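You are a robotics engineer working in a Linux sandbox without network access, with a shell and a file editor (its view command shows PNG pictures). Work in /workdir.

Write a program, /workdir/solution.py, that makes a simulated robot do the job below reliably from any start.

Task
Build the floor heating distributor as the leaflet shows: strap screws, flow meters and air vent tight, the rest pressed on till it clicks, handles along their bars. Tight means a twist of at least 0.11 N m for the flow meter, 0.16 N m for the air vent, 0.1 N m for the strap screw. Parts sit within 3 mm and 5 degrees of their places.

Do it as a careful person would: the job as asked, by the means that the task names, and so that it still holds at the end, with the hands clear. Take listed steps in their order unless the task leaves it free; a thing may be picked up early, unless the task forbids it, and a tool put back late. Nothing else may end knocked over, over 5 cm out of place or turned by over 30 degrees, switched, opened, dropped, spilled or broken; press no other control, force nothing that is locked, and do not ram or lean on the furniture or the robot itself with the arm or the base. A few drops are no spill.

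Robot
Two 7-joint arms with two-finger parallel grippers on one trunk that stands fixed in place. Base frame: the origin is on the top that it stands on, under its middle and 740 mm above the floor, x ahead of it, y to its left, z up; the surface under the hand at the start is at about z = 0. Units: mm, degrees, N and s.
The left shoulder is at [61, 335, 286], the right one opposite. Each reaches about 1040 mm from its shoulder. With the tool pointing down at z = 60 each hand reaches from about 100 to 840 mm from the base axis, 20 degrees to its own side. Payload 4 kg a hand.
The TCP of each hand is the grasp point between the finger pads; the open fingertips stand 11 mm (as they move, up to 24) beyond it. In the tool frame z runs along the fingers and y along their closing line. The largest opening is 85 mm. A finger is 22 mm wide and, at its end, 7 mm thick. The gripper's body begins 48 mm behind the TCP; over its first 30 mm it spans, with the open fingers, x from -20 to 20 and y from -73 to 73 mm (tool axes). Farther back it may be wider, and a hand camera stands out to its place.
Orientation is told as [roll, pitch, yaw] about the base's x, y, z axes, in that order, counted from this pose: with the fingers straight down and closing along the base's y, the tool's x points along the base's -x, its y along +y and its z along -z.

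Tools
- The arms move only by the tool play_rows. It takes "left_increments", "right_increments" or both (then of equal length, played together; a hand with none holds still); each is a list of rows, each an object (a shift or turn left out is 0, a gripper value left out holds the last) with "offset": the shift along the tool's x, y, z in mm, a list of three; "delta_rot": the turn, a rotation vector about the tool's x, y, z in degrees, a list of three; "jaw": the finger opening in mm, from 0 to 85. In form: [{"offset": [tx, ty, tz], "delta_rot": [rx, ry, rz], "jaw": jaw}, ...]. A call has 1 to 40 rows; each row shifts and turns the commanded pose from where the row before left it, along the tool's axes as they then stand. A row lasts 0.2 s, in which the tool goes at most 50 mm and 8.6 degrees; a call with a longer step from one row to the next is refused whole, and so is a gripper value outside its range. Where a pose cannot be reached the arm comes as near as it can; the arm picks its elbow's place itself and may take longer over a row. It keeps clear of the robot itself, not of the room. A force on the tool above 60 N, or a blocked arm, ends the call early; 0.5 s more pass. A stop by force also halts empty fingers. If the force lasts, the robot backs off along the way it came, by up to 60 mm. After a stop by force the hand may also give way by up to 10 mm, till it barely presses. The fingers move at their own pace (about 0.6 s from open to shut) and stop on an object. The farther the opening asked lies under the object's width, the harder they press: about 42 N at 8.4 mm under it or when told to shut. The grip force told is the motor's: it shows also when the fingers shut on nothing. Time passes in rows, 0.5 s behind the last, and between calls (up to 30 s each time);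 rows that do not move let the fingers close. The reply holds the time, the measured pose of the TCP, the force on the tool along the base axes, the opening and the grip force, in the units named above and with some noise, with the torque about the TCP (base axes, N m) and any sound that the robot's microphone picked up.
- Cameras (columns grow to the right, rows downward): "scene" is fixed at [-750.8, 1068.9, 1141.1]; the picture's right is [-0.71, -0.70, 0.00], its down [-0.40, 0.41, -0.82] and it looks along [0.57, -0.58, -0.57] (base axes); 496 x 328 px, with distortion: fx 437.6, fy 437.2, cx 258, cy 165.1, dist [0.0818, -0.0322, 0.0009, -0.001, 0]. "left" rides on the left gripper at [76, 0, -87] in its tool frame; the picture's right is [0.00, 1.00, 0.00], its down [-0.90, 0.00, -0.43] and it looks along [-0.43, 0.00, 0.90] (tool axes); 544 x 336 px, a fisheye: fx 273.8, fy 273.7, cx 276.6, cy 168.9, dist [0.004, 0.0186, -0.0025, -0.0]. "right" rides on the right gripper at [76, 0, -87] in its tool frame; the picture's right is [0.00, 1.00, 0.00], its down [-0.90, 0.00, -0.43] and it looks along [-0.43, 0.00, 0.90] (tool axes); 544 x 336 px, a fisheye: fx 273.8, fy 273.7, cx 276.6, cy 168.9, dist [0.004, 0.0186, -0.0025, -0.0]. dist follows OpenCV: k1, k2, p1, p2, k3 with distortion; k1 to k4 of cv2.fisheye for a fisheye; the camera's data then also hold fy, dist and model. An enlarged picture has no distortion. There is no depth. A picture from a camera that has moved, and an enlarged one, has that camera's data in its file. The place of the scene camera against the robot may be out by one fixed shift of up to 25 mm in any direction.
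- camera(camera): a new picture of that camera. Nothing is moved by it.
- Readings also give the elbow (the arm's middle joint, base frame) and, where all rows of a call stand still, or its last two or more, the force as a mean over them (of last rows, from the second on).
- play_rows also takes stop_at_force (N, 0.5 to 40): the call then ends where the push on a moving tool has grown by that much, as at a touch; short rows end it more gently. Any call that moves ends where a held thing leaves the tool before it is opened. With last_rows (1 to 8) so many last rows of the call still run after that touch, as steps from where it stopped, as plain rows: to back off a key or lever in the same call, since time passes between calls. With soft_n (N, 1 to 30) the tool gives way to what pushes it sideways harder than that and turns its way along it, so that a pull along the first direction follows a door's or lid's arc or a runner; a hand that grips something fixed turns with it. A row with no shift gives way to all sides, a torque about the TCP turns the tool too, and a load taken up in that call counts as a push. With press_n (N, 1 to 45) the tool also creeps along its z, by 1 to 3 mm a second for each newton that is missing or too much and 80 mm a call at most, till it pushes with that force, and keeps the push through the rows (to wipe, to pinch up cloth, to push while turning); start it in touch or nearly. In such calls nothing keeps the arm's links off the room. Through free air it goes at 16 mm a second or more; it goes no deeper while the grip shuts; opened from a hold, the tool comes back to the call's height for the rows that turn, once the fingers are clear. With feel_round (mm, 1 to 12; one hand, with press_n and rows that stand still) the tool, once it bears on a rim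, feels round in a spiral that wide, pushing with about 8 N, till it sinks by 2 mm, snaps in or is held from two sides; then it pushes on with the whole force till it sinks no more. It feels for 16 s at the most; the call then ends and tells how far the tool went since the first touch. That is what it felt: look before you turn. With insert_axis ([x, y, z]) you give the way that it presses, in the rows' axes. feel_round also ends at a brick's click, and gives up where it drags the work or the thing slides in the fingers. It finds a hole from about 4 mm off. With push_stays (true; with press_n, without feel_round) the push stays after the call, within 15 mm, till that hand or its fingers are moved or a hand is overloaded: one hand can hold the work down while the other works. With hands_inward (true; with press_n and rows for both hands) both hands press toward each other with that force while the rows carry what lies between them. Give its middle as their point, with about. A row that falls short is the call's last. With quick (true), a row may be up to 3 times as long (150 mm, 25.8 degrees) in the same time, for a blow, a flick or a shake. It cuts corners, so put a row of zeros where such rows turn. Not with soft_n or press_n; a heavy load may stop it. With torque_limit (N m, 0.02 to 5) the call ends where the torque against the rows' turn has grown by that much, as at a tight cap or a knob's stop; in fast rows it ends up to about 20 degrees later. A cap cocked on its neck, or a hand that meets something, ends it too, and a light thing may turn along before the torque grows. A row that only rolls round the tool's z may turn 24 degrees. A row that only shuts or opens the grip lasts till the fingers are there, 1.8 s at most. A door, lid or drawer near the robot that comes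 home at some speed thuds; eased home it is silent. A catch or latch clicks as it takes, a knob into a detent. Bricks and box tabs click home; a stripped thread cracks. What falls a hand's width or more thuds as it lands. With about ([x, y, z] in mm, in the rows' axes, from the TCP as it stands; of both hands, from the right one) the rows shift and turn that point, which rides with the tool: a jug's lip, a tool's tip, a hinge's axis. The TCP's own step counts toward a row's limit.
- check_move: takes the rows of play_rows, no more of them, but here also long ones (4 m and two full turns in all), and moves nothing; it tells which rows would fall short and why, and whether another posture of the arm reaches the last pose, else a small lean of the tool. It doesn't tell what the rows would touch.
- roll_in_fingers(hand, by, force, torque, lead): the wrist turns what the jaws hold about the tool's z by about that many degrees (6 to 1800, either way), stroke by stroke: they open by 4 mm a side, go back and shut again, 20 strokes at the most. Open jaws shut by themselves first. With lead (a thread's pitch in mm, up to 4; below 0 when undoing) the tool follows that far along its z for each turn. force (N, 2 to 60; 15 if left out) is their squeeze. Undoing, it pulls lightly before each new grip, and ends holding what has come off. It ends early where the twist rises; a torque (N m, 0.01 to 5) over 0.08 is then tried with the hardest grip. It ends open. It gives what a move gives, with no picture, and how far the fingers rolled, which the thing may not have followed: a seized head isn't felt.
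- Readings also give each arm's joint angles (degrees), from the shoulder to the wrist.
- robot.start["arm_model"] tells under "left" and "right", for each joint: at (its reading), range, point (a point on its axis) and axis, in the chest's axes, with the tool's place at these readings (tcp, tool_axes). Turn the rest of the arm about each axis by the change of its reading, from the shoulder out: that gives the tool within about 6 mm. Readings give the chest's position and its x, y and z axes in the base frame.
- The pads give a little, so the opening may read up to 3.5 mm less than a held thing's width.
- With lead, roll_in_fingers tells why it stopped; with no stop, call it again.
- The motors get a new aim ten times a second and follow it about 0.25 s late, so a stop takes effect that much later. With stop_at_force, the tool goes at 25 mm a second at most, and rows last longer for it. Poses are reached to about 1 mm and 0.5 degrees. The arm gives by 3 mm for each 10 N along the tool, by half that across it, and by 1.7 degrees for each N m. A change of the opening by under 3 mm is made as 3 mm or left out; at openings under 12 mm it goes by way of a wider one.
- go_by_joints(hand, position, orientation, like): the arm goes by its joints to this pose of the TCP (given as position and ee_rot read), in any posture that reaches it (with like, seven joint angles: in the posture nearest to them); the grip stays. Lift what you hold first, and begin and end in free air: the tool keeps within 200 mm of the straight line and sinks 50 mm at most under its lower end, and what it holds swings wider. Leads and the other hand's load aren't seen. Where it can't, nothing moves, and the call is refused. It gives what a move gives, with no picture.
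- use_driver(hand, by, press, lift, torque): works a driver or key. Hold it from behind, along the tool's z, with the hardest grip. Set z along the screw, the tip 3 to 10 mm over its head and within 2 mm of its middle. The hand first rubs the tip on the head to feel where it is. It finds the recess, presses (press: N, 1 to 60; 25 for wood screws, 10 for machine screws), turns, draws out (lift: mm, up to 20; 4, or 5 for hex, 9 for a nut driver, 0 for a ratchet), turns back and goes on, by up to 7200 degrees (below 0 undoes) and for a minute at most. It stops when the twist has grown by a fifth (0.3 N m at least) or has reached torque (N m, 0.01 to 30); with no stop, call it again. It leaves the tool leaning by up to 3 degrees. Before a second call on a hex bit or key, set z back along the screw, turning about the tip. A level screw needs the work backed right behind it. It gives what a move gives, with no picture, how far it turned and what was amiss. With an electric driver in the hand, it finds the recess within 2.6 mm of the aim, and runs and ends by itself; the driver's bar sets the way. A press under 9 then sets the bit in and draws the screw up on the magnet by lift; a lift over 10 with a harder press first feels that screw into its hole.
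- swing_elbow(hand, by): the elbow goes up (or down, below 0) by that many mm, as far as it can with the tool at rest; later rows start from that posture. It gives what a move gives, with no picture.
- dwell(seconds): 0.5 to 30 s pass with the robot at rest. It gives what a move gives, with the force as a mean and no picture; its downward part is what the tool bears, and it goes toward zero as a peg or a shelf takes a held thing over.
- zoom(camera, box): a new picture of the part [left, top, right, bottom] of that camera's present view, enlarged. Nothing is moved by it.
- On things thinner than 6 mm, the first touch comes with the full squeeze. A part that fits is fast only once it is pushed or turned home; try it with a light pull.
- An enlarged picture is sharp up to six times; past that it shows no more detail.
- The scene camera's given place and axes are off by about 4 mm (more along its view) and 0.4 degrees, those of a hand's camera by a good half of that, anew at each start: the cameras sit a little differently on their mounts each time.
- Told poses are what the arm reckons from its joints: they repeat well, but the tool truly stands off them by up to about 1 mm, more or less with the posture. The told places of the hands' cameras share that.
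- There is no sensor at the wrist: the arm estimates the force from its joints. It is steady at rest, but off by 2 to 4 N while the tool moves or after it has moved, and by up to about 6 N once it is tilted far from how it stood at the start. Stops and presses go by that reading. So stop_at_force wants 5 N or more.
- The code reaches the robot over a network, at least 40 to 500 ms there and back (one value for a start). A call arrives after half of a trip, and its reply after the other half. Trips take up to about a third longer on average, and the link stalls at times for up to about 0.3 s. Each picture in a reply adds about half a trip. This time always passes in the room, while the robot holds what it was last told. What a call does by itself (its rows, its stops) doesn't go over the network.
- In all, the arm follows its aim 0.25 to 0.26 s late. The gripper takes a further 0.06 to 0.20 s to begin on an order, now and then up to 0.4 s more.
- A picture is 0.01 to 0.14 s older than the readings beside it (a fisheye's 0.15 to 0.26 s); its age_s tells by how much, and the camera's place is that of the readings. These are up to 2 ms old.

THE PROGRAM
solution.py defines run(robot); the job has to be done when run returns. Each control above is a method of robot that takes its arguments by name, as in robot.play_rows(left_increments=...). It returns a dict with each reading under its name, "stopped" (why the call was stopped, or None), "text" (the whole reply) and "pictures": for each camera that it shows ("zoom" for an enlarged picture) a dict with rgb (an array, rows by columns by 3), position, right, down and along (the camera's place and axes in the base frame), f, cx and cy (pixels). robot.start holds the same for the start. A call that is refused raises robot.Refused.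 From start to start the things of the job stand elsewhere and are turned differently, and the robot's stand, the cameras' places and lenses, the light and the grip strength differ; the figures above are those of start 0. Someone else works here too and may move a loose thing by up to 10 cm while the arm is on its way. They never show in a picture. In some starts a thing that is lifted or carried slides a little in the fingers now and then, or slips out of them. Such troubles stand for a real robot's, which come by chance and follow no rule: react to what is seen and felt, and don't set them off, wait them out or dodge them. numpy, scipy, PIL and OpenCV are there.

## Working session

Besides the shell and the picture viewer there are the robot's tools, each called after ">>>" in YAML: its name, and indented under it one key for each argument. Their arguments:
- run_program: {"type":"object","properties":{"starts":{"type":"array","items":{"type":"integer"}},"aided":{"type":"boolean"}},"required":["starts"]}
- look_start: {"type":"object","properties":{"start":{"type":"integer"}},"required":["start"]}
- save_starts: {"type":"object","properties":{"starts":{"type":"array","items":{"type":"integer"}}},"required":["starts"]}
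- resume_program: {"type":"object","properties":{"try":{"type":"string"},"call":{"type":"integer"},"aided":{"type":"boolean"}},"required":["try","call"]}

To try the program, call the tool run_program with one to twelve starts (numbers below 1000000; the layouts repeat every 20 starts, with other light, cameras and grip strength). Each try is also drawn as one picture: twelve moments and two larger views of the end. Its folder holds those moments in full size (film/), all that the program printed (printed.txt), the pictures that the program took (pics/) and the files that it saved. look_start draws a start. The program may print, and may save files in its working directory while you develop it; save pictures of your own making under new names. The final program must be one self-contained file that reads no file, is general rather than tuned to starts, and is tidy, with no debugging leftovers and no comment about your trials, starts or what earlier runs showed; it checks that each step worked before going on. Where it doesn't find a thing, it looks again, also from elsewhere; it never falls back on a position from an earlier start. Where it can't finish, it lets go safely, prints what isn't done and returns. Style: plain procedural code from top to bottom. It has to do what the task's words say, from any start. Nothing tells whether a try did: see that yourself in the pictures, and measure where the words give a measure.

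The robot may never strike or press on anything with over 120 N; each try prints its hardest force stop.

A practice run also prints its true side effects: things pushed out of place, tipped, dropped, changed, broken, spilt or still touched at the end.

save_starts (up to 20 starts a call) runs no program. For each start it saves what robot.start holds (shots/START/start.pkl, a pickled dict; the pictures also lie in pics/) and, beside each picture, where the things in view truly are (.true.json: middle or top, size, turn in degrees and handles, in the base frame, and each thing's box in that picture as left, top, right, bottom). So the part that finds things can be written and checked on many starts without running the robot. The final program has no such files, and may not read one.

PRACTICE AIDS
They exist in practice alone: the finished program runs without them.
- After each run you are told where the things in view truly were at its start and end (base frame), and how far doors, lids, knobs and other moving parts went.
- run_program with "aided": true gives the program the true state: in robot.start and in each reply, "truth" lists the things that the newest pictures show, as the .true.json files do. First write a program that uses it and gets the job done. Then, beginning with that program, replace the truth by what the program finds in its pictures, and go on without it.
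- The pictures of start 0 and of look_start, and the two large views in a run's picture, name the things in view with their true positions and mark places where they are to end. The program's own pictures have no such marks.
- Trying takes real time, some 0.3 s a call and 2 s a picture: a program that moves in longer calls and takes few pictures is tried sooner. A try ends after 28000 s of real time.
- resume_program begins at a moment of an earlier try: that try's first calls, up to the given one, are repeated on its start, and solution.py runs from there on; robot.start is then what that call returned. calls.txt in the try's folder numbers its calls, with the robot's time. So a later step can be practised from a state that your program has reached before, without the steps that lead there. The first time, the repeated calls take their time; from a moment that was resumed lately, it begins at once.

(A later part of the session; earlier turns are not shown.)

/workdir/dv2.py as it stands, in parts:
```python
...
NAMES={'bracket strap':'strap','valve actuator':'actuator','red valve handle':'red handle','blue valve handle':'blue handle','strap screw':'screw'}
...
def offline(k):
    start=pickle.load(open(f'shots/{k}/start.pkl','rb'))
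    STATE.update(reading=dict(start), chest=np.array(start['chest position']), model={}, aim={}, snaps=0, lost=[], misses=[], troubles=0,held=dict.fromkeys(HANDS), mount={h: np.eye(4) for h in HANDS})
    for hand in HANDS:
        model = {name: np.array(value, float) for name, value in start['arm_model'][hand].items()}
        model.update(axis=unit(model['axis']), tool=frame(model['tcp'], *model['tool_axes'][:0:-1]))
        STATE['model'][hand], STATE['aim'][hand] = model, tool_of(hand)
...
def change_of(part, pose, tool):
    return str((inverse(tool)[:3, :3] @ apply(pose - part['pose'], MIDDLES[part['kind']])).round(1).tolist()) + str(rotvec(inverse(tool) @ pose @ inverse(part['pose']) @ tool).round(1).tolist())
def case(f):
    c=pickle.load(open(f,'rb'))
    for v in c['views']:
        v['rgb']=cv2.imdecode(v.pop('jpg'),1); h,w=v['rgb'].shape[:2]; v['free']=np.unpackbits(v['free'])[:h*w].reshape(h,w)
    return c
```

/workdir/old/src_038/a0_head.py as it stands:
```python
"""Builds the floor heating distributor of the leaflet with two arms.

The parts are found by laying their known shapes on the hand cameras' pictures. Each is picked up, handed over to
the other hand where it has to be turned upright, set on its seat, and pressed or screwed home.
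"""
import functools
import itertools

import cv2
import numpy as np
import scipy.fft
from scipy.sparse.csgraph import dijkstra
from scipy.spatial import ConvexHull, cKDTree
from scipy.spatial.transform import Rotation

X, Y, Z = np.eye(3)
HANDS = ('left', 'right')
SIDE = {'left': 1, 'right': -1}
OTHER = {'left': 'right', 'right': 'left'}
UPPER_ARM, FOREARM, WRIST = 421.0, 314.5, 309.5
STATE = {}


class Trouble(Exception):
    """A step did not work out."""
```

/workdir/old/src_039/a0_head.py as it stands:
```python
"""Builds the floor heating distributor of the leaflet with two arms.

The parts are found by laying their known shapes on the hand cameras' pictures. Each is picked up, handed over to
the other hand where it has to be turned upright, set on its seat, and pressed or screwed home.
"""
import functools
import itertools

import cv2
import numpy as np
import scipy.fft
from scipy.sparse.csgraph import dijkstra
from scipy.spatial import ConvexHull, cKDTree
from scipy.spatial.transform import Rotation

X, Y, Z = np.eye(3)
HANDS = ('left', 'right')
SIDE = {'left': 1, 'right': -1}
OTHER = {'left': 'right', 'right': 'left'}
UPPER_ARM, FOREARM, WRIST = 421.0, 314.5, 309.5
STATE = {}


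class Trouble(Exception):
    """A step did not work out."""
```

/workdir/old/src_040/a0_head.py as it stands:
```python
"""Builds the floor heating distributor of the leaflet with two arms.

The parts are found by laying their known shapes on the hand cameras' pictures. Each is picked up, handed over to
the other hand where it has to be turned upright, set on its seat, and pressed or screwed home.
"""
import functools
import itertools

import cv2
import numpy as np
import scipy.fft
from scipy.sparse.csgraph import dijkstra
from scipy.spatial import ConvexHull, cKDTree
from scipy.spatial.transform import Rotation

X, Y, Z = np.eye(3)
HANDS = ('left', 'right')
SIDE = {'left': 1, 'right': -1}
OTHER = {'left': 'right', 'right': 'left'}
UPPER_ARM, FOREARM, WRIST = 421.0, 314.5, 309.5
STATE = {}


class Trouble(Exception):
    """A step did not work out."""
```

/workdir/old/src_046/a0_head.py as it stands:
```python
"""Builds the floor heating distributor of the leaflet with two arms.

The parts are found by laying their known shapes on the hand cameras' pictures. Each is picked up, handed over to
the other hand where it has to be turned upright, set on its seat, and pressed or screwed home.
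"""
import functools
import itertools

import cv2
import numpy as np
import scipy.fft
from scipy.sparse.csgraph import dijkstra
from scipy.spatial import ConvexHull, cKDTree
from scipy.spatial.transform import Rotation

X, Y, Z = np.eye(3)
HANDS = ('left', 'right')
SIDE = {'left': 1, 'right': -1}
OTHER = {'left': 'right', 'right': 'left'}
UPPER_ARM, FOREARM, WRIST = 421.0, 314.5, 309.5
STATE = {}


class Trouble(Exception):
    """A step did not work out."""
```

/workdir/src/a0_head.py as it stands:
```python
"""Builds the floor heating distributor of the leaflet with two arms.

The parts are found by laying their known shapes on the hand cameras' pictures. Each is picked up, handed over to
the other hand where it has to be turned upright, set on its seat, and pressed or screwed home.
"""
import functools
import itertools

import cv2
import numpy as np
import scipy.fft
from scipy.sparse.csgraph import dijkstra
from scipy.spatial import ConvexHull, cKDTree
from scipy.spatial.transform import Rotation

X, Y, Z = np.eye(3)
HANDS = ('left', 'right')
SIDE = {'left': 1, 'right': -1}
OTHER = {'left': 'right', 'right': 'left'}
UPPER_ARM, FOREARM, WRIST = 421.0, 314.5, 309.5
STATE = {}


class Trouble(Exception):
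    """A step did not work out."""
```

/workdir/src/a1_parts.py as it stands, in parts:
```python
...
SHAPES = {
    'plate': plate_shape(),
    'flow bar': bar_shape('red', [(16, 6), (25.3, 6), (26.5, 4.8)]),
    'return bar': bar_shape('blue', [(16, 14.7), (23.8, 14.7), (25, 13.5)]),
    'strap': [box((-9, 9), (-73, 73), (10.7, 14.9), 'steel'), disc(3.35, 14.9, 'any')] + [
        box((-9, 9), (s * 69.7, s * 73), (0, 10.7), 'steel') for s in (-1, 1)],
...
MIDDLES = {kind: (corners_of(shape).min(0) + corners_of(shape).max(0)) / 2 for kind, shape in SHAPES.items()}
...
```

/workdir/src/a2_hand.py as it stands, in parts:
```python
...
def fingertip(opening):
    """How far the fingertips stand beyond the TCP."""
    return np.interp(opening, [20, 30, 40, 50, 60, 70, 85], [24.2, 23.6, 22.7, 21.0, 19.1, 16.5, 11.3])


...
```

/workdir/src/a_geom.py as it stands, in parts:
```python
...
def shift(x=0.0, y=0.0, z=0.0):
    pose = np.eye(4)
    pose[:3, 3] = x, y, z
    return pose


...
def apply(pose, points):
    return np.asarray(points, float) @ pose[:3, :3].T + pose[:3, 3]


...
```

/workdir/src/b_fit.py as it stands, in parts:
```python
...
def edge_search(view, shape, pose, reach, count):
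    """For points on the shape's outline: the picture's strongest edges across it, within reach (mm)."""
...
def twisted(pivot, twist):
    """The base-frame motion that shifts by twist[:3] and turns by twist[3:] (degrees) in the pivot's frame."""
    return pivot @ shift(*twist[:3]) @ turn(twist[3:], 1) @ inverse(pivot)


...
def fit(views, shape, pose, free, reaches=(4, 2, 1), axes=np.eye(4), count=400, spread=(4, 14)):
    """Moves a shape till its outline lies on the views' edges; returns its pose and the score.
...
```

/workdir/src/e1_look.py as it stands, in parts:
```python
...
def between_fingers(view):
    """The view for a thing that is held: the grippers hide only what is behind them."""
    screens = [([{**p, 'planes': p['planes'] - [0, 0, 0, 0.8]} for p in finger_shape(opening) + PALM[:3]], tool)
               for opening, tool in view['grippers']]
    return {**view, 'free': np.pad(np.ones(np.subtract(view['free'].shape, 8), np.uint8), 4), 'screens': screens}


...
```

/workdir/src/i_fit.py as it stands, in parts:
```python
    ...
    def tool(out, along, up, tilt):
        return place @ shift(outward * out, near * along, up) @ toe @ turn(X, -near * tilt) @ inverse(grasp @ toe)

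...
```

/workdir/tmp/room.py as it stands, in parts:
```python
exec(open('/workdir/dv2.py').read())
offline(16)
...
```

```bash
cd /workdir; cat > tmp/hs.py <<'E'
exec(open('/workdir/dv2.py').read())
offline(17)
def truth_err(v,part,pose):
    tr=v['truth'] if isinstance(v['truth'],list) else v['truth']['things']
    mid=apply(pose,[-9.3,0,-3]) if 'bar' in part['kind'] else apply(pose,MIDDLES[part['kind']])
    ts=[t for t in tr if NAMES.get(t['name'],t['name'])==part['kind'] and np.linalg.norm(mid-t['centre'])<30]
    return np.linalg.norm(mid-ts[0]['centre']) if ts else np.nan
def variant(c,least,pen):
    part,hand=c['part'],c['hand']; tool=c['tools'][hand]
    views=[between_fingers(v) for v in c['views']]; ns=[len(edge_search(v,SHAPES[part['kind']],part['pose'],1,400)['points']) for v in views]
    views=[v for v,n in zip(views,ns) if n>least] or views
    views=[{**v,'slack':0.6 if v['hand']==hand else 1.3} for v in views]
    free=range(5) if part['kind']=='screw' and part['width']>8 else (0,1,2,4)
    pinch=shift(z=fingertip(part['width'])-7)
    slides=((0,0,0),(6,0,0),(-6,0,0),(0,0,12),(0,0,-12),(0,6,0),(0,-6,0),(0,14,0),(0,24,0))
    fits=[fit(views,SHAPES[part['kind']],tool@twisted(pinch,[x,0,z,0,t,0])@part['grasp'],free,(5,3,2,1),tool,spread=(2,6)) for x,z,t in slides]
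    pose,e=max(fits,key=lambda f:f[1]+0.04*(f is fits[0]))
    return pose,e,ns,fits
R=[]
for f in sorted(sum((glob.glob(d+'/c*_s_screw.pkl') for d in sys.argv[1:]),[])):
    c=case(f); part=c['part']; tool=c['tools'][c['hand']]
    if not 8<part['width']<13: continue
    out=[]
    for least in (70,25):
        pose,e,ns,fits=variant(c,least,0); out.append('%s e%.2f/%.2f err%.1f'%(change_of(part,pose,tool).replace(' ',''),e,fits[0][1],truth_err(c['views'][-1],part,pose)))
    print(f[5:-12].replace('start',''),ns,'pre%.1f'%truth_err(c['views'][-1],part,part['pose']),' | '.join(out),flush=True)
E
python tmp/hs.py runs/046_* > tmp/r1.txt & python tmp/hs.py runs/040_* > tmp/r2.txt; wait; cat tmp/r1.txt tmp/r2.txt | cut -c1-160
```

```text
046_400/c0452 [43, 276] prenan [-0.0,-0.2,-0.2][-0.1,-0.3,0.0] e0.69/0.69 errnan | [0.0,-0.2,-0.2][-0.1,-0.2,0.0] e0.71/0.71 errnan
046_400/c0559 [49, 257] pre0.9 [2.1,-0.3,-1.6][-0.7,-0.3,-0.0] e0.67/0.43 err2.9 | [0.3,-0.3,0.2][-0.7,-0.2,0.0] e0.68/0.68 err0.6
046_403/c0383 [48, 258] pre1.3 [-0.2,-0.3,-0.6][-3.4,4.1,-0.1] e0.55/0.55 err1.8 | [-0.4,-0.4,-0.2][-3.5,4.1,-0.1] e0.59/0.59 err1.6
046_403/c0472 [120, 276] prenan [-0.3,0.3,0.0][1.6,-0.5,0.0] e0.72/0.72 errnan | [-0.3,0.3,0.0][1.6,-0.5,0.0] e0.72/0.72 errnan
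046_406/c0421 [48, 277] prenan [0.2,0.1,-0.1][0.9,0.0,0.0] e0.71/0.71 errnan | [-0.2,0.1,0.2][0.9,-0.1,0.0] e0.72/0.72 errnan
046_406/c0501 [47, 277] pre0.5 [0.2,0.4,-0.3][0.9,0.4,0.0] e0.73/0.73 err1.0 | [-0.2,0.4,0.0][0.9,0.3,0.0] e0.74/0.74 err0.7
046_407/c0442 [45, 278] pre1.2 [-0.3,0.5,0.2][0.0,0.6,0.0] e0.70/0.70 err1.4 | [-0.2,0.4,0.4][0.0,0.8,0.0] e0.70/0.70 err1.3
046_407/c0516 [274, 122] prenan [0.0,0.0,0.1][1.8,0.2,0.0] e0.68/0.68 errnan | [0.0,0.0,0.1][1.8,0.2,0.0] e0.68/0.68 errnan
046_411/c0414 [277, 44] pre0.8 [0.2,-0.6,-0.5][0.6,-0.3,-0.0] e0.63/0.63 err1.3 | [0.1,-0.6,-0.4][0.6,-0.3,0.0] e0.66/0.66 err1.1
046_411/c0523 [277, 37] prenan [0.2,-0.1,-0.2][0.1,-0.2,0.0] e0.68/0.68 errnan | [-0.0,-0.1,-0.0][0.1,-0.3,0.0] e0.69/0.69 errnan
046_412/c0418 [278, 45] prenan [0.2,-0.0,-0.4][-0.6,-0.7,-0.0] e0.67/0.67 errnan | [0.1,-0.1,-0.2][-0.6,-0.6,-0.0] e0.70/0.70 errnan
046_412/c0575 [258, 52] pre0.7 [0.1,-0.2,-0.3][-0.6,-0.3,-0.0] e0.72/0.72 err0.9 | [0.1,-0.2,-0.2][-0.6,-0.2,-0.0] e0.74/0.74 err0.8
046_413/c0408 [44, 279] pre0.7 [-0.1,-0.1,0.0][-0.9,-0.4,-0.0] e0.70/0.70 err0.8 | [-0.1,-0.2,0.3][-0.9,-0.2,-0.0] e0.71/0.71 err0.7
046_413/c0490 [46, 277] prenan [-0.1,-0.4,-0.1][-0.5,-0.2,-0.0] e0.72/0.72 errnan | [-0.0,-0.4,-0.1][-0.4,-0.1,-0.0] e0.73/0.73 errnan
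046_414/c0615 [47, 277] pre0.2 [0.1,-0.2,-0.0][0.1,-0.3,-0.0] e0.76/0.76 err0.3 | [0.0,-0.2,0.0][0.1,-0.3,-0.0] e0.75/0.75 err0.2
046_414/c0695 [121, 276] prenan [-0.3,0.5,0.3][0.2,-0.3,0.0] e0.72/0.72 errnan | [-0.3,0.5,0.3][0.2,-0.3,0.0] e0.72/0.72 errnan
046_416/c0397 [47, 279] prenan [0.1,-0.5,-0.1][-0.9,0.1,-0.0] e0.67/0.67 errnan | [-0.1,-0.4,-0.1][-1.0,-0.1,-0.0] e0.69/0.69 errnan
046_418/c0496 [279, 44] prenan [2.2,-0.2,-2.0][-0.1,-0.3,-0.0] e0.67/0.56 errnan | [-0.4,-0.0,1.9][-0.1,0.8,0.0] e0.70/0.60 errnan
046_418/c0632 [50, 277] pre1.3 [1.7,-0.3,-1.5][-0.4,-0.4,0.1] e0.74/0.54 err3.5 | [-0.4,-0.2,0.5][-0.4,-0.8,-0.0] e0.74/0.62 err0.7
046_505/c0389 [45, 277] pre0.7 [0.2,0.0,0.2][-0.9,-0.4,-0.0] e0.60/0.60 err0.5 | [0.3,-0.1,0.3][-0.9,-0.2,-0.0] e0.63/0.63 err0.4
046_505/c0474 [46, 277] pre1.1 [-0.0,-0.1,0.3][-0.9,0.1,-0.0] e0.69/0.69 err1.0 | [0.0,-0.2,0.4][-0.9,0.3,-0.0] e0.72/0.72 err1.0
046_557/c0453 [48, 259] pre0.4 [-0.4,-1.0,-0.4][-3.9,3.0,-0.1] e0.49/0.49 err0.8 | [-0.9,-0.3,1.4][0.3,0.2,0.0] e0.67/0.53 err1.5
046_557/c0647 [256, 48] prenan [-0.3,0.3,0.3][0.6,0.1,0.0] e0.69/0.69 errnan | [-0.3,0.3,-0.1][0.6,-0.2,0.0] e0.69/0.69 errnan
040_401/c0694 [46, 277] prenan [-0.1,0.4,-0.3][0.5,0.2,0.0] e0.77/0.77 errnan | [-0.3,0.4,-0.0][0.6,0.1,0.0] e0.77/0.77 errnan
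040_401/c1017 [276, 47] pre0.3 [0.1,-0.5,-0.3][0.2,-0.0,0.0] e0.68/0.68 err0.7 | [-0.1,-0.6,-0.1][0.2,0.0,0.0] e0.67/0.67 err0.8
040_402/c0436 [278, 47] prenan [-0.1,-0.2,-0.2][-0.1,-0.7,-0.0] e0.76/0.76 errnan | [-0.2,-0.2,-0.3][-0.1,-0.9,-0.0] e0.74/0.74 errnan
040_402/c0511 [48, 276] pre0.6 [-0.2,-0.3,0.0][-2.1,-0.1,-0.0] e0.62/0.62 err0.8 | [-0.3,-0.3,0.1][-2.1,-0.1,-0.0] e0.64/0.64 err0.7
040_403/c0481 [46, 278] pre1.3 [-0.5,-0.6,-0.4][-0.8,3.1,-0.1] e0.49/0.49 err1.8 | [-0.7,-0.1,1.3][2.1,0.0,-0.1] e0.64/0.53 err2.0
040_403/c0556 [118, 276] prenan [-0.1,0.1,-0.1][1.0,-0.5,0.0] e0.71/0.71 errnan | [-0.1,0.1,-0.1][1.0,-0.5,0.0] e0.71/0.71 errnan
040_404/c0468 [47, 276] pre1.0 [0.2,0.0,-0.3][1.0,0.7,0.0] e0.73/0.73 err1.2 | [-0.0,-0.0,0.0][1.0,0.8,0.0] e0.74/0.74 err1.1
040_404/c0588 [277, 45] prenan [-0.1,-0.3,-0.3][-0.2,-0.3,0.0] e0.77/0.77 errnan | [-0.0,-0.4,-0.1][-0.2,-0.2,0.0] e0.77/0.77 errnan
040_405/c0403 [44, 275] pre1.3 [-0.2,0.1,0.4][0.0,-0.4,0.0] e0.62/0.62 err1.0 | [-0.0,0.1,0.1][-0.0,-0.4,0.0] e0.65/0.65 err1.1
040_405/c0491 [42, 275] prenan [-0.4,0.2,0.3][0.4,-0.2,0.0] e0.70/0.70 errnan | [-0.2,0.2,0.2][0.4,-0.1,0.0] e0.73/0.73 errnan
040_408/c0417 [277, 41] pre0.9 [0.1,-0.5,-0.6][-0.2,-0.3,0.0] e0.65/0.65 err1.3 | [0.0,-0.6,-0.2][-0.2,-0.2,0.0] e0.66/0.66 err1.0
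040_408/c0498 [45, 278] prenan [0.0,0.3,0.1][-0.2,0.4,0.0] e0.72/0.72 errnan | [0.9,0.1,-1.3][-0.1,-0.0,-0.1] e0.73/0.65 errnan
040_409/c0497 [277, 47] prenan [-0.0,0.0,-0.5][-1.0,-0.4,-0.0] e0.66/0.66 errnan | [0.1,-0.0,-0.3][-1.0,-0.1,-0.0] e0.69/0.69 errnan
040_409/c0569 [46, 277] pre1.1 [-0.1,-0.4,0.1][-0.7,-0.2,-0.0] e0.65/0.65 err1.1 | [0.1,-0.4,0.2][-0.7,0.0,-0.0] e0.67/0.67 err0.9
040_410/c0432 [47, 277] pre0.8 [-0.4,0.4,-0.3][1.0,-0.3,-0.1] e0.72/0.59 err0.4 | [-1.3,0.5,0.7][0.9,0.7,-0.1] e0.73/0.62 err1.1
040_410/c0513 [44, 277] prenan [0.1,0.3,-0.2][0.7,0.2,0.0] e0.68/0.68 errnan | [-0.1,0.4,-0.1][0.6,0.1,0.0] e0.70/0.70 errnan
040_415/c0393 [51, 257] pre2.0 [0.3,0.2,0.1][-0.4,0.2,-0.0] e0.76/0.76 err1.7 | [0.2,0.2,0.1][-0.4,0.2,-0.0] e0.76/0.76 err1.8
040_415/c0508 [42, 277] prenan [0.1,0.0,0.1][0.9,0.6,0.0] e0.77/0.77 errnan | [0.1,0.1,-0.1][0.9,0.5,0.0] e0.77/0.77 errnan
040_417/c0455 [257, 47] pre1.1 [0.0,-0.3,0.1][-0.3,-0.4,-0.0] e0.67/0.67 err1.0 | [-0.0,-0.3,0.1][-0.3,-0.4,-0.0] e0.69/0.69 err1.0
040_417/c0560 [277, 49] prenan [-0.2,-0.3,0.1][-0.7,-0.3,0.0] e0.67/0.67 errnan | [-0.2,-0.3,0.1][-0.7,-0.3,0.0] e0.68/0.68 errnan
040_419/c0514 [48, 258] pre0.7 [0.2,0.0,-0.0][-0.8,-0.1,-0.0] e0.73/0.73 err0.9 | [-0.2,0.0,0.0][-0.8,-0.8,0.3] e0.73/0.54 err0.6
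040_419/c0586 [277, 44] prenan [0.2,-0.8,-0.2][-0.4,-0.4,-0.0] e0.66/0.66 errnan | [0.1,-0.8,-0.2][-0.4,-0.4,-0.0] e0.69/0.69 errnan
```

```bash
cd /workdir; ls; wc -l src/*; cat mk.sh; cat src/h_handle.py
```

```text
__pycache__
dev.py
devlog.py
dv.py
dv2.py
ed.py
lg.sh
lib0.py
mk.sh
mont.py
old
pics
runs
shots
solution.py
src
start0
t_cal.py
t_run.py
t_run2.py
t_shape1.py
t_shape2.py
t_shape3.py
t_tumble.py
tmp
    25 src/a0_head.py
   116 src/a1_parts.py
    31 src/a2_hand.py
   135 src/a_geom.py
   155 src/b_fit.py
    84 src/c_arm.py
   287 src/d_move.py
    94 src/e1_look.py
   290 src/e2_find.py
   156 src/f_survey.py
   238 src/g_plan.py
   309 src/h_handle.py
   201 src/i_fit.py
   125 src/z_run.py
  2246 total
#!/bin/sh
# usage: ./mk.sh extra.py...   (src files in order, dev helpers, then the extras);  ./mk.sh final  (no dev lines)
cd /workdir; F="src/a0_head.py src/a_geom.py src/a1_parts.py src/a2_hand.py $(ls src/[b-z]*.py | LC_ALL=C sort)"
if [ "$1" = final ]; then cat $F | grep -v '#dev$' > solution.py; else cat $F devlog.py "$@" > solution.py; fi
python -m py_compile solution.py


# ---------------------------------------------------------------- picking up, handing over and putting down

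def holder(part):
    return next((hand for hand in HANDS if STATE['held'][hand] is part), None)


def held_pose(hand):
    """Brings the pose of what a hand holds up to date."""
    part = STATE['held'][hand]
    part['pose'] = tool_of(hand) @ part['grasp']
    return part['pose']


def frame_size(part):
    return min(LENGTHS[part['kind']] * 1.15 + 50, 380)


def come_over(hand, low):
    """Travels to a pose straight above a low one, in a posture that can go down to it."""
    way = way_out(airspace(), low, load_skin(hand))
    posture = descent(hand, way)
    if posture is None:
        raise Trouble(f'the {hand} hand cannot reach there')
    travel(hand, way[-1], posture)
    for pose in way[-2:0:-1]:
        move(hand, pose, 10)


def feel_way(hand, goal, force=6, gentle=14):
    """Goes straight to a pose, slowly at the end, and stops at a touch; returns how far it stayed off."""
    way = STATE['aim'][hand][:3, 3] - goal[:3, 3]
    poses, near = [goal], STATE['aim'][hand]
    if np.linalg.norm(way) > gentle:
        near = shift(*unit(way) * gentle) @ goal
        poses = between(STATE['aim'][hand], near, 5) + between(near, goal, 2.01) + poses
    else:
        poses = between(near, goal, 2.01) + poses
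    play(hand, poses, stop_at_force=force)
    return (tool_of(hand)[:3, 3] - goal[:3, 3]) @ unit(way)


def grips(hand, width):
    return max(width - 4.5, 1.5) < opening_of(hand) < width + 3.5


def take(hand, part, width, rough=False):
    """Shuts the fingers on a part that lies between them."""
    set_jaws(hand, 0)
    width = min(opening_of(hand), width) if rough else width
    log('  grip', hand, opening_of(hand), 'of', width, quiet=True)  #dev
    if not grips(hand, width):
        opened = opening_of(hand)
        set_jaws(hand, max(opened, width) + 12)
        raise Trouble(f'the fingers shut to {opened:.0f} mm on the {part["kind"]}')
    STATE['held'] = {other: part if other == hand else None for other in HANDS}
    part.update(grasp=inverse(tool_of(hand)) @ part['pose'], width=width, rough=rough, troubles=0)


def let_go(hand, more=10):
    part = STATE['held'][hand]
    held_pose(hand)
    set_jaws(hand, part['width'] + more)
    STATE['held'][hand] = None


def inspect(hand, part):
    """Close views of a loose part, to which it is fitted: one, or two from other sides once there has been trouble."""
    size, turns = frame_size(part), TURNS + 70 * STATE['troubles']
    set_jaws(hand, 85)
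    sides = [((0, 15, -15, 30), turns), ((30, -30, 15, -15), turns + 100)][:1 + bool(STATE['troubles'])]
    views = [view for side in sides if (view := look_at(hand, middle_of(part), size, 170 + 0.6 * size, *side))]
    if views and measure(part, views) < 0.38:
        forget(part)
        raise Trouble(f'the {part["kind"]} is not where it was')
    return views


def hover(hand, part, pinch):
    """Brings the open fingers close over a part, and returns a view of it from there."""
    set_jaws(hand, pinch['opening'])
    come_over(hand, pinch['tool'])
    above = max(12 - gap(widened(height_map([part]), 30), apply(pinch['tool'], load_skin(hand))), 20)
    low = shift(z=above) @ pinch['tool']
    if tool_of(hand)[2, 3] > low[2, 3] + 25 and feel_way(hand, low, 8, 0) > 5:
        raise Trouble(f'something is in the way to the {part["kind"]}')
    rest(hand, 1)
    return snap(hand, middle_of(part), frame_size(part))


def like_pinch(part, plan):
    """The pinch that stands for a planned one after the part has been measured anew."""
    options = [option for option in pinch_options(part, standing(but=part)) if option['number'] == plan['number']]
    pinch = min(options, key=lambda option: miss(option['tool'], plan['tool']) + option['cost'] / 10, default=None)
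    if pinch is None or miss(pinch['tool'], plan['tool']) > 12:
        part['tried'].pop()
        raise Trouble(f'the {part["kind"]} lies otherwise than thought')
    return pinch


def feel_height(hand, part, pinch, views):
    """Touches a long part with the shut fingers, since pictures tell its height poorly."""
    tool = shift(z=-gap(height_map([part]), apply(pinch['tool'], gripper_skin(0)))) @ pinch['tool']
    clear = shift(z=max(tool_of(hand)[2, 3] - tool[2, 3], 14)) @ tool
    move(hand, clear, jaw=0)
    higher = feel_way(hand, shift(z=-13) @ tool, 5, 22) - 13
    move(hand, clear)
    log('  height', part['kind'], round(higher, 1), quiet=True)  #dev
    if part['kind'] == 'strap' and part['pose'][2, 2] > 0.9 and -12 < higher < -8.5 and middle_of(part)[2] < 14:
        part['pose'] = settled({**part, 'pose': part['pose'] @ shift(z=14.9) @ turn(Y, 180)})
    if higher < -8.5:
        raise Trouble(f'the {part["kind"]} was not felt')
    part['pose'] = shift(z=higher) @ part['pose']
    if abs(higher) > 1.5:
        views = [behind(view, standing(but=part)) for view in views]
        part['pose'] = fit(views, SHAPES[part['kind']], part['pose'], (0, 1, 5), (4, 2, 1))[0]


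def pick(part, seat):
    """Looks closely at a loose part and picks it up."""
    if len(part.setdefault('tried', [])) > 4:
        forget(part)
        raise Trouble(f'the {part["kind"]} could not be taken')
    plan = plan_pick(part, seat, standing(but=part))
    views = inspect(use(plan['hand'] if plan else nearer_hand(middle_of(part))), part)
    plan = plan_pick(part, seat, standing(but=part))
    if plan is None:
        raise Trouble(f'there is no room to take the {part["kind"]}')
    hand = use(plan['hand'])
    log('pick', part['kind'], hand, middle_of(part).round(), 'cost %.1f' % plan['cost'], 'tilt %.0f' % angle_between(plan['tool'][:3, 2], -Z), plan['leads on'], plan['number'])  #dev
    part['tried'].append((hand, plan['tool']))
    views.append(hover(hand, part, plan))
    if measure(part, views) < 0.33:
        raise Trouble(f'the {part["kind"]} has moved')
    pinch = like_pinch(part, plan)
    if LENGTHS[part['kind']] > 100 and pinch['direct'] or part['kind'] == 'strap' and part['pose'][2, 2] > 0.9:
        feel_height(hand, part, pinch, views)
        pinch = like_pinch(part, plan)
    move(hand, shift(z=tool_of(hand)[2, 3] - pinch['tool'][2, 3]) @ pinch['tool'], jaw=pinch['opening'], within=1)
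    if (left := feel_way(hand, pinch['tool'], 8)) > 2:
        raise Trouble(f'the fingers met something {left:.0f} mm over the {part["kind"]}')
    part['up'] = part['pose'][2, :3].copy()
    take(hand, part, pinch['width'], pinch['rough'])
    part['grasp'] = centred(pinch['centred'], part['grasp'])
    if 'bar' in part['kind'] and part['width'] < pinch['width'] - 4:
        part['grasp'] = squared(part['grasp'])
    lift(hand)
    part['tried'].pop()


def lift(hand):
    """Lifts a part that has just been pinched, and sets it down again unless it is held well."""
    part, low = STATE['held'][hand], STATE['aim'][hand]
    lay, stopped = part['pose'], play(hand, between(low, shift(z=20) @ low, 4))['stopped']
    stopped = inject(hand) or stopped  #dev
    if not stopped and (grips(hand, part['width']) if part['rough'] else check_hold(hand)):
        return
    if still_holds(hand):
        feel_way(hand, low, 5)
        let_go(hand)
    STATE['held'][hand], part['pose'] = None, lay
    raise Trouble(f'the {part["kind"]} has slipped')


def still_holds(hand):
    """Whether anything is left between the fingers when they shut again."""
    rest(hand, 4, jaw=0)
    return opening_of(hand) > max(0.2 * STATE['held'][hand]['width'], 1.5)


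def centred(planned, found):
    """The fingers bring a part to their middle and in line; along the pads it stays as it was found."""
    return shift(*(found - planned)[:3, 3] * [1, 0, 1]) @ planned


def squared(grasp):
    """A bar that is pinched by two edges turns till its faces lie on the pads."""
    across = grasp[1, :3]
    return grasp @ tipped(max((Y, -Y, Z, -Z), key=lambda face: face @ across), across)


def see_hold(hand, camera):
    """A picture of what a hand holds, taken by either hand's camera."""
    part = STATE['held'][hand]
    held_pose(hand)
    return between_fingers(snap(camera, middle_of(part), frame_size(part)))


def shows_enough(view, part):
    """Whether the fingers leave enough of a part in sight to measure it."""
    return len(edge_search(view, SHAPES[part['kind']], part['pose'], 1, 400)['points']) > 70


def check_hold(hand):
    """Measures how a hand holds its part; returns whether it is seen to be held much as it was."""
    part = STATE['held'][hand]
    rest(hand, 1)
    if not grips(hand, part['width']):
        return False
    view, shape, tool = see_hold(hand, hand), SHAPES[part['kind']], tool_of(hand)
    keep_case('h', [view], part, hand=hand)  #dev
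    if not shows_enough(view, part):
        return True
    seen, edges = fit([view], shape, part['pose'], (0, 1, 2, 4), (4, 2, 1), tool, spread=(2, 3))
    motion = [seen @ inverse(part['pose'])]
    moved = np.abs(edge_slopes(view, edge_search(view, shape, part['pose'], 1, 100), motion)).max(initial=0)
    log('  hold', part['kind'], 'moved %.1f edges %.2f' % (moved, edges), 'w', opening_of(hand), change_of(part, seen, tool), off_truth(part)); draw('h_' + part['kind'], view, [part])  #dev
    if moved > 2.5 or edges < (0.3 if 'bar' in part['kind'] else 0.45):
        return remeasure_hold(hand, view)
    part['grasp'] = inverse(tool) @ fit([view], shape, part['pose'], (0, 1, 2), (2, 1), spread=(1.5, 3))[0]
    return True


def measure_hold(hand, views):
    """Finds how a part lies between the pads from views by both cameras; returns whether it is still held well."""
    part, tool = STATE['held'][hand], tool_of(hand)
    keep_case('s', views, part, hand=hand)  #dev
    views = [view for view in views if shows_enough(view, part)] or views
    views = [{**view, 'slack': 0.6 if view['hand'] == hand else 1.3} for view in views]
    free = range(5) if part['kind'] == 'screw' and part['width'] > 8 else (0, 1, 2, 4)
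    pinch = shift(z=fingertip(part['width']) - 7)
    slides = ((0, 0, 0), (6, 0, 0), (-6, 0, 0), (0, 0, 12), (0, 0, -12), (0, 6, 0), (0, -6, 0), (0, 14, 0), (0, 24, 0))
    guesses = [tool @ twisted(pinch, [x, 0, z, 0, tilt, 0]) @ part['grasp'] for x, z, tilt in slides]
    fits = [fit(views, SHAPES[part['kind']], guess, free, (5, 3, 2, 1), tool, spread=(2, 6)) for guess in guesses]
    pose, edges = max(fits, key=lambda fitted: fitted[1] + 0.04 * (fitted is fits[0]))
    log('  both', part['kind'], change_of(part, pose, tool), round(edges, 2), round(fits[0][1], 2), len(views), off_truth({**part, 'pose': pose})); [draw('s_' + part['kind'], v, [{**part, 'pose': pose}]) for v in views]  #dev
    slid = miss(inverse(pose) @ tool @ pinch, inverse(part['grasp']) @ pinch)
    if edges > 0.28:
        part.update(pose=pose, grasp=inverse(tool) @ pose)
    return edges > 0.28 and slid < 8 and grips(hand, part['width'])


def remeasure_hold(hand, view):
    """Measures a hold with the other hand's camera as a second eye."""
    part = STATE['held'][hand]
    side = look_at(OTHER[hand], middle_of(part), frame_size(part) + 20, 280, (55, -55, 40, -40), TURNS[:5])
    well = measure_hold(hand, [view] + ([between_fingers(side)] if side else []))
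    park(OTHER[hand])
    return well


def give_up_hold(part):
    """A part that has slid is laid down, to be taken anew."""
    part['rough'] = True
    raise Trouble(f'the {part["kind"]} has slid in the fingers')


def hand_over(giver, plan):
    """Passes a part to the other hand, which takes it along its axis."""
    taker, part, hold = OTHER[giver], STATE['held'][giver], plan['hold']
    tool, giver_posture, taker_posture = plan['meeting']
    log('handover', part['kind'], tool[:3, 3].round())  #dev
    park(taker)
    travel(giver, tool, giver_posture)
    set_jaws(taker, plan['width'] + 12)
    travel(taker, held_pose(giver) @ hold @ shift(z=-130), taker_posture)
    move(taker, part['pose'] @ hold @ shift(z=-42))
    rest(taker, 1)
    views = [see_hold(giver, camera) for camera in (giver, taker)]
    if not (measure_hold(giver, views) and grippers_clear(part['width'], plan['width'], part['grasp'] @ hold)):
        give_up_hold(part)
    part['pose'] = fit(views[1:], SHAPES[part['kind']], part['pose'], (0, 1, 2), (2.5, 1.5), spread=(1, 1))[0]
    move(taker, part['pose'] @ hold @ shift(z=-42), within=1)
    if feel_way(taker, part['pose'] @ hold, 7, 8) > 2:
        raise Trouble(f'the {taker} hand met something at the handover')
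    giver_width = part['width']
    take(taker, part, plan['width'])
    part.update(grasp=centred(inverse(hold), part['grasp']), up=Z)
    set_jaws(giver, giver_width + 12)
    move(giver, STATE['aim'][giver] @ shift(z=-50), 25, jaw=giver_width + 12)
    set_jaws(giver, 85)
    well = measure_hold(taker, [see_hold(taker, camera) for camera in HANDS])
    move(giver, STATE['aim'][giver] @ shift(z=-80), 25)
    park(giver)
    if not well:
        give_up_hold(part)


def put_aside(hand):
    """Lays what a hand holds on a free spot."""
    tool = plan_spot(use(hand), STATE['held'][hand])
    log('aside', STATE['held'][hand]['kind'], tool[:3, 3].round())  #dev
    come_over(hand, tool)
    feel_way(hand, shift(z=-0.5) @ tool, 5)
    part = STATE['held'][hand]
    let_go(hand)
    part['pose'] = settled(part)
    back_out(hand, airspace())


def recover():
    """After a trouble: notes what has been lost, and gets the hands up and apart."""
    for hand in HANDS:
        part = STATE['held'][hand]
        if part and still_holds(hand):
            part['troubles'] += 1
            if not grips(hand, part['width']):
                part.update(width=opening_of(hand), rough=True)
        elif part:
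            held_pose(hand)
            STATE['held'][hand] = None
            forget(part)
    if ball_gap(*(skeleton(hand, joints_of(hand)) for hand in HANDS)) < 30:
        for hand in HANDS:
            if not STATE['held'][hand]:
                move(hand, STATE['aim'][hand] @ shift(z=-130), 25)
    for hand in HANDS:
        back_out(hand, airspace())
```

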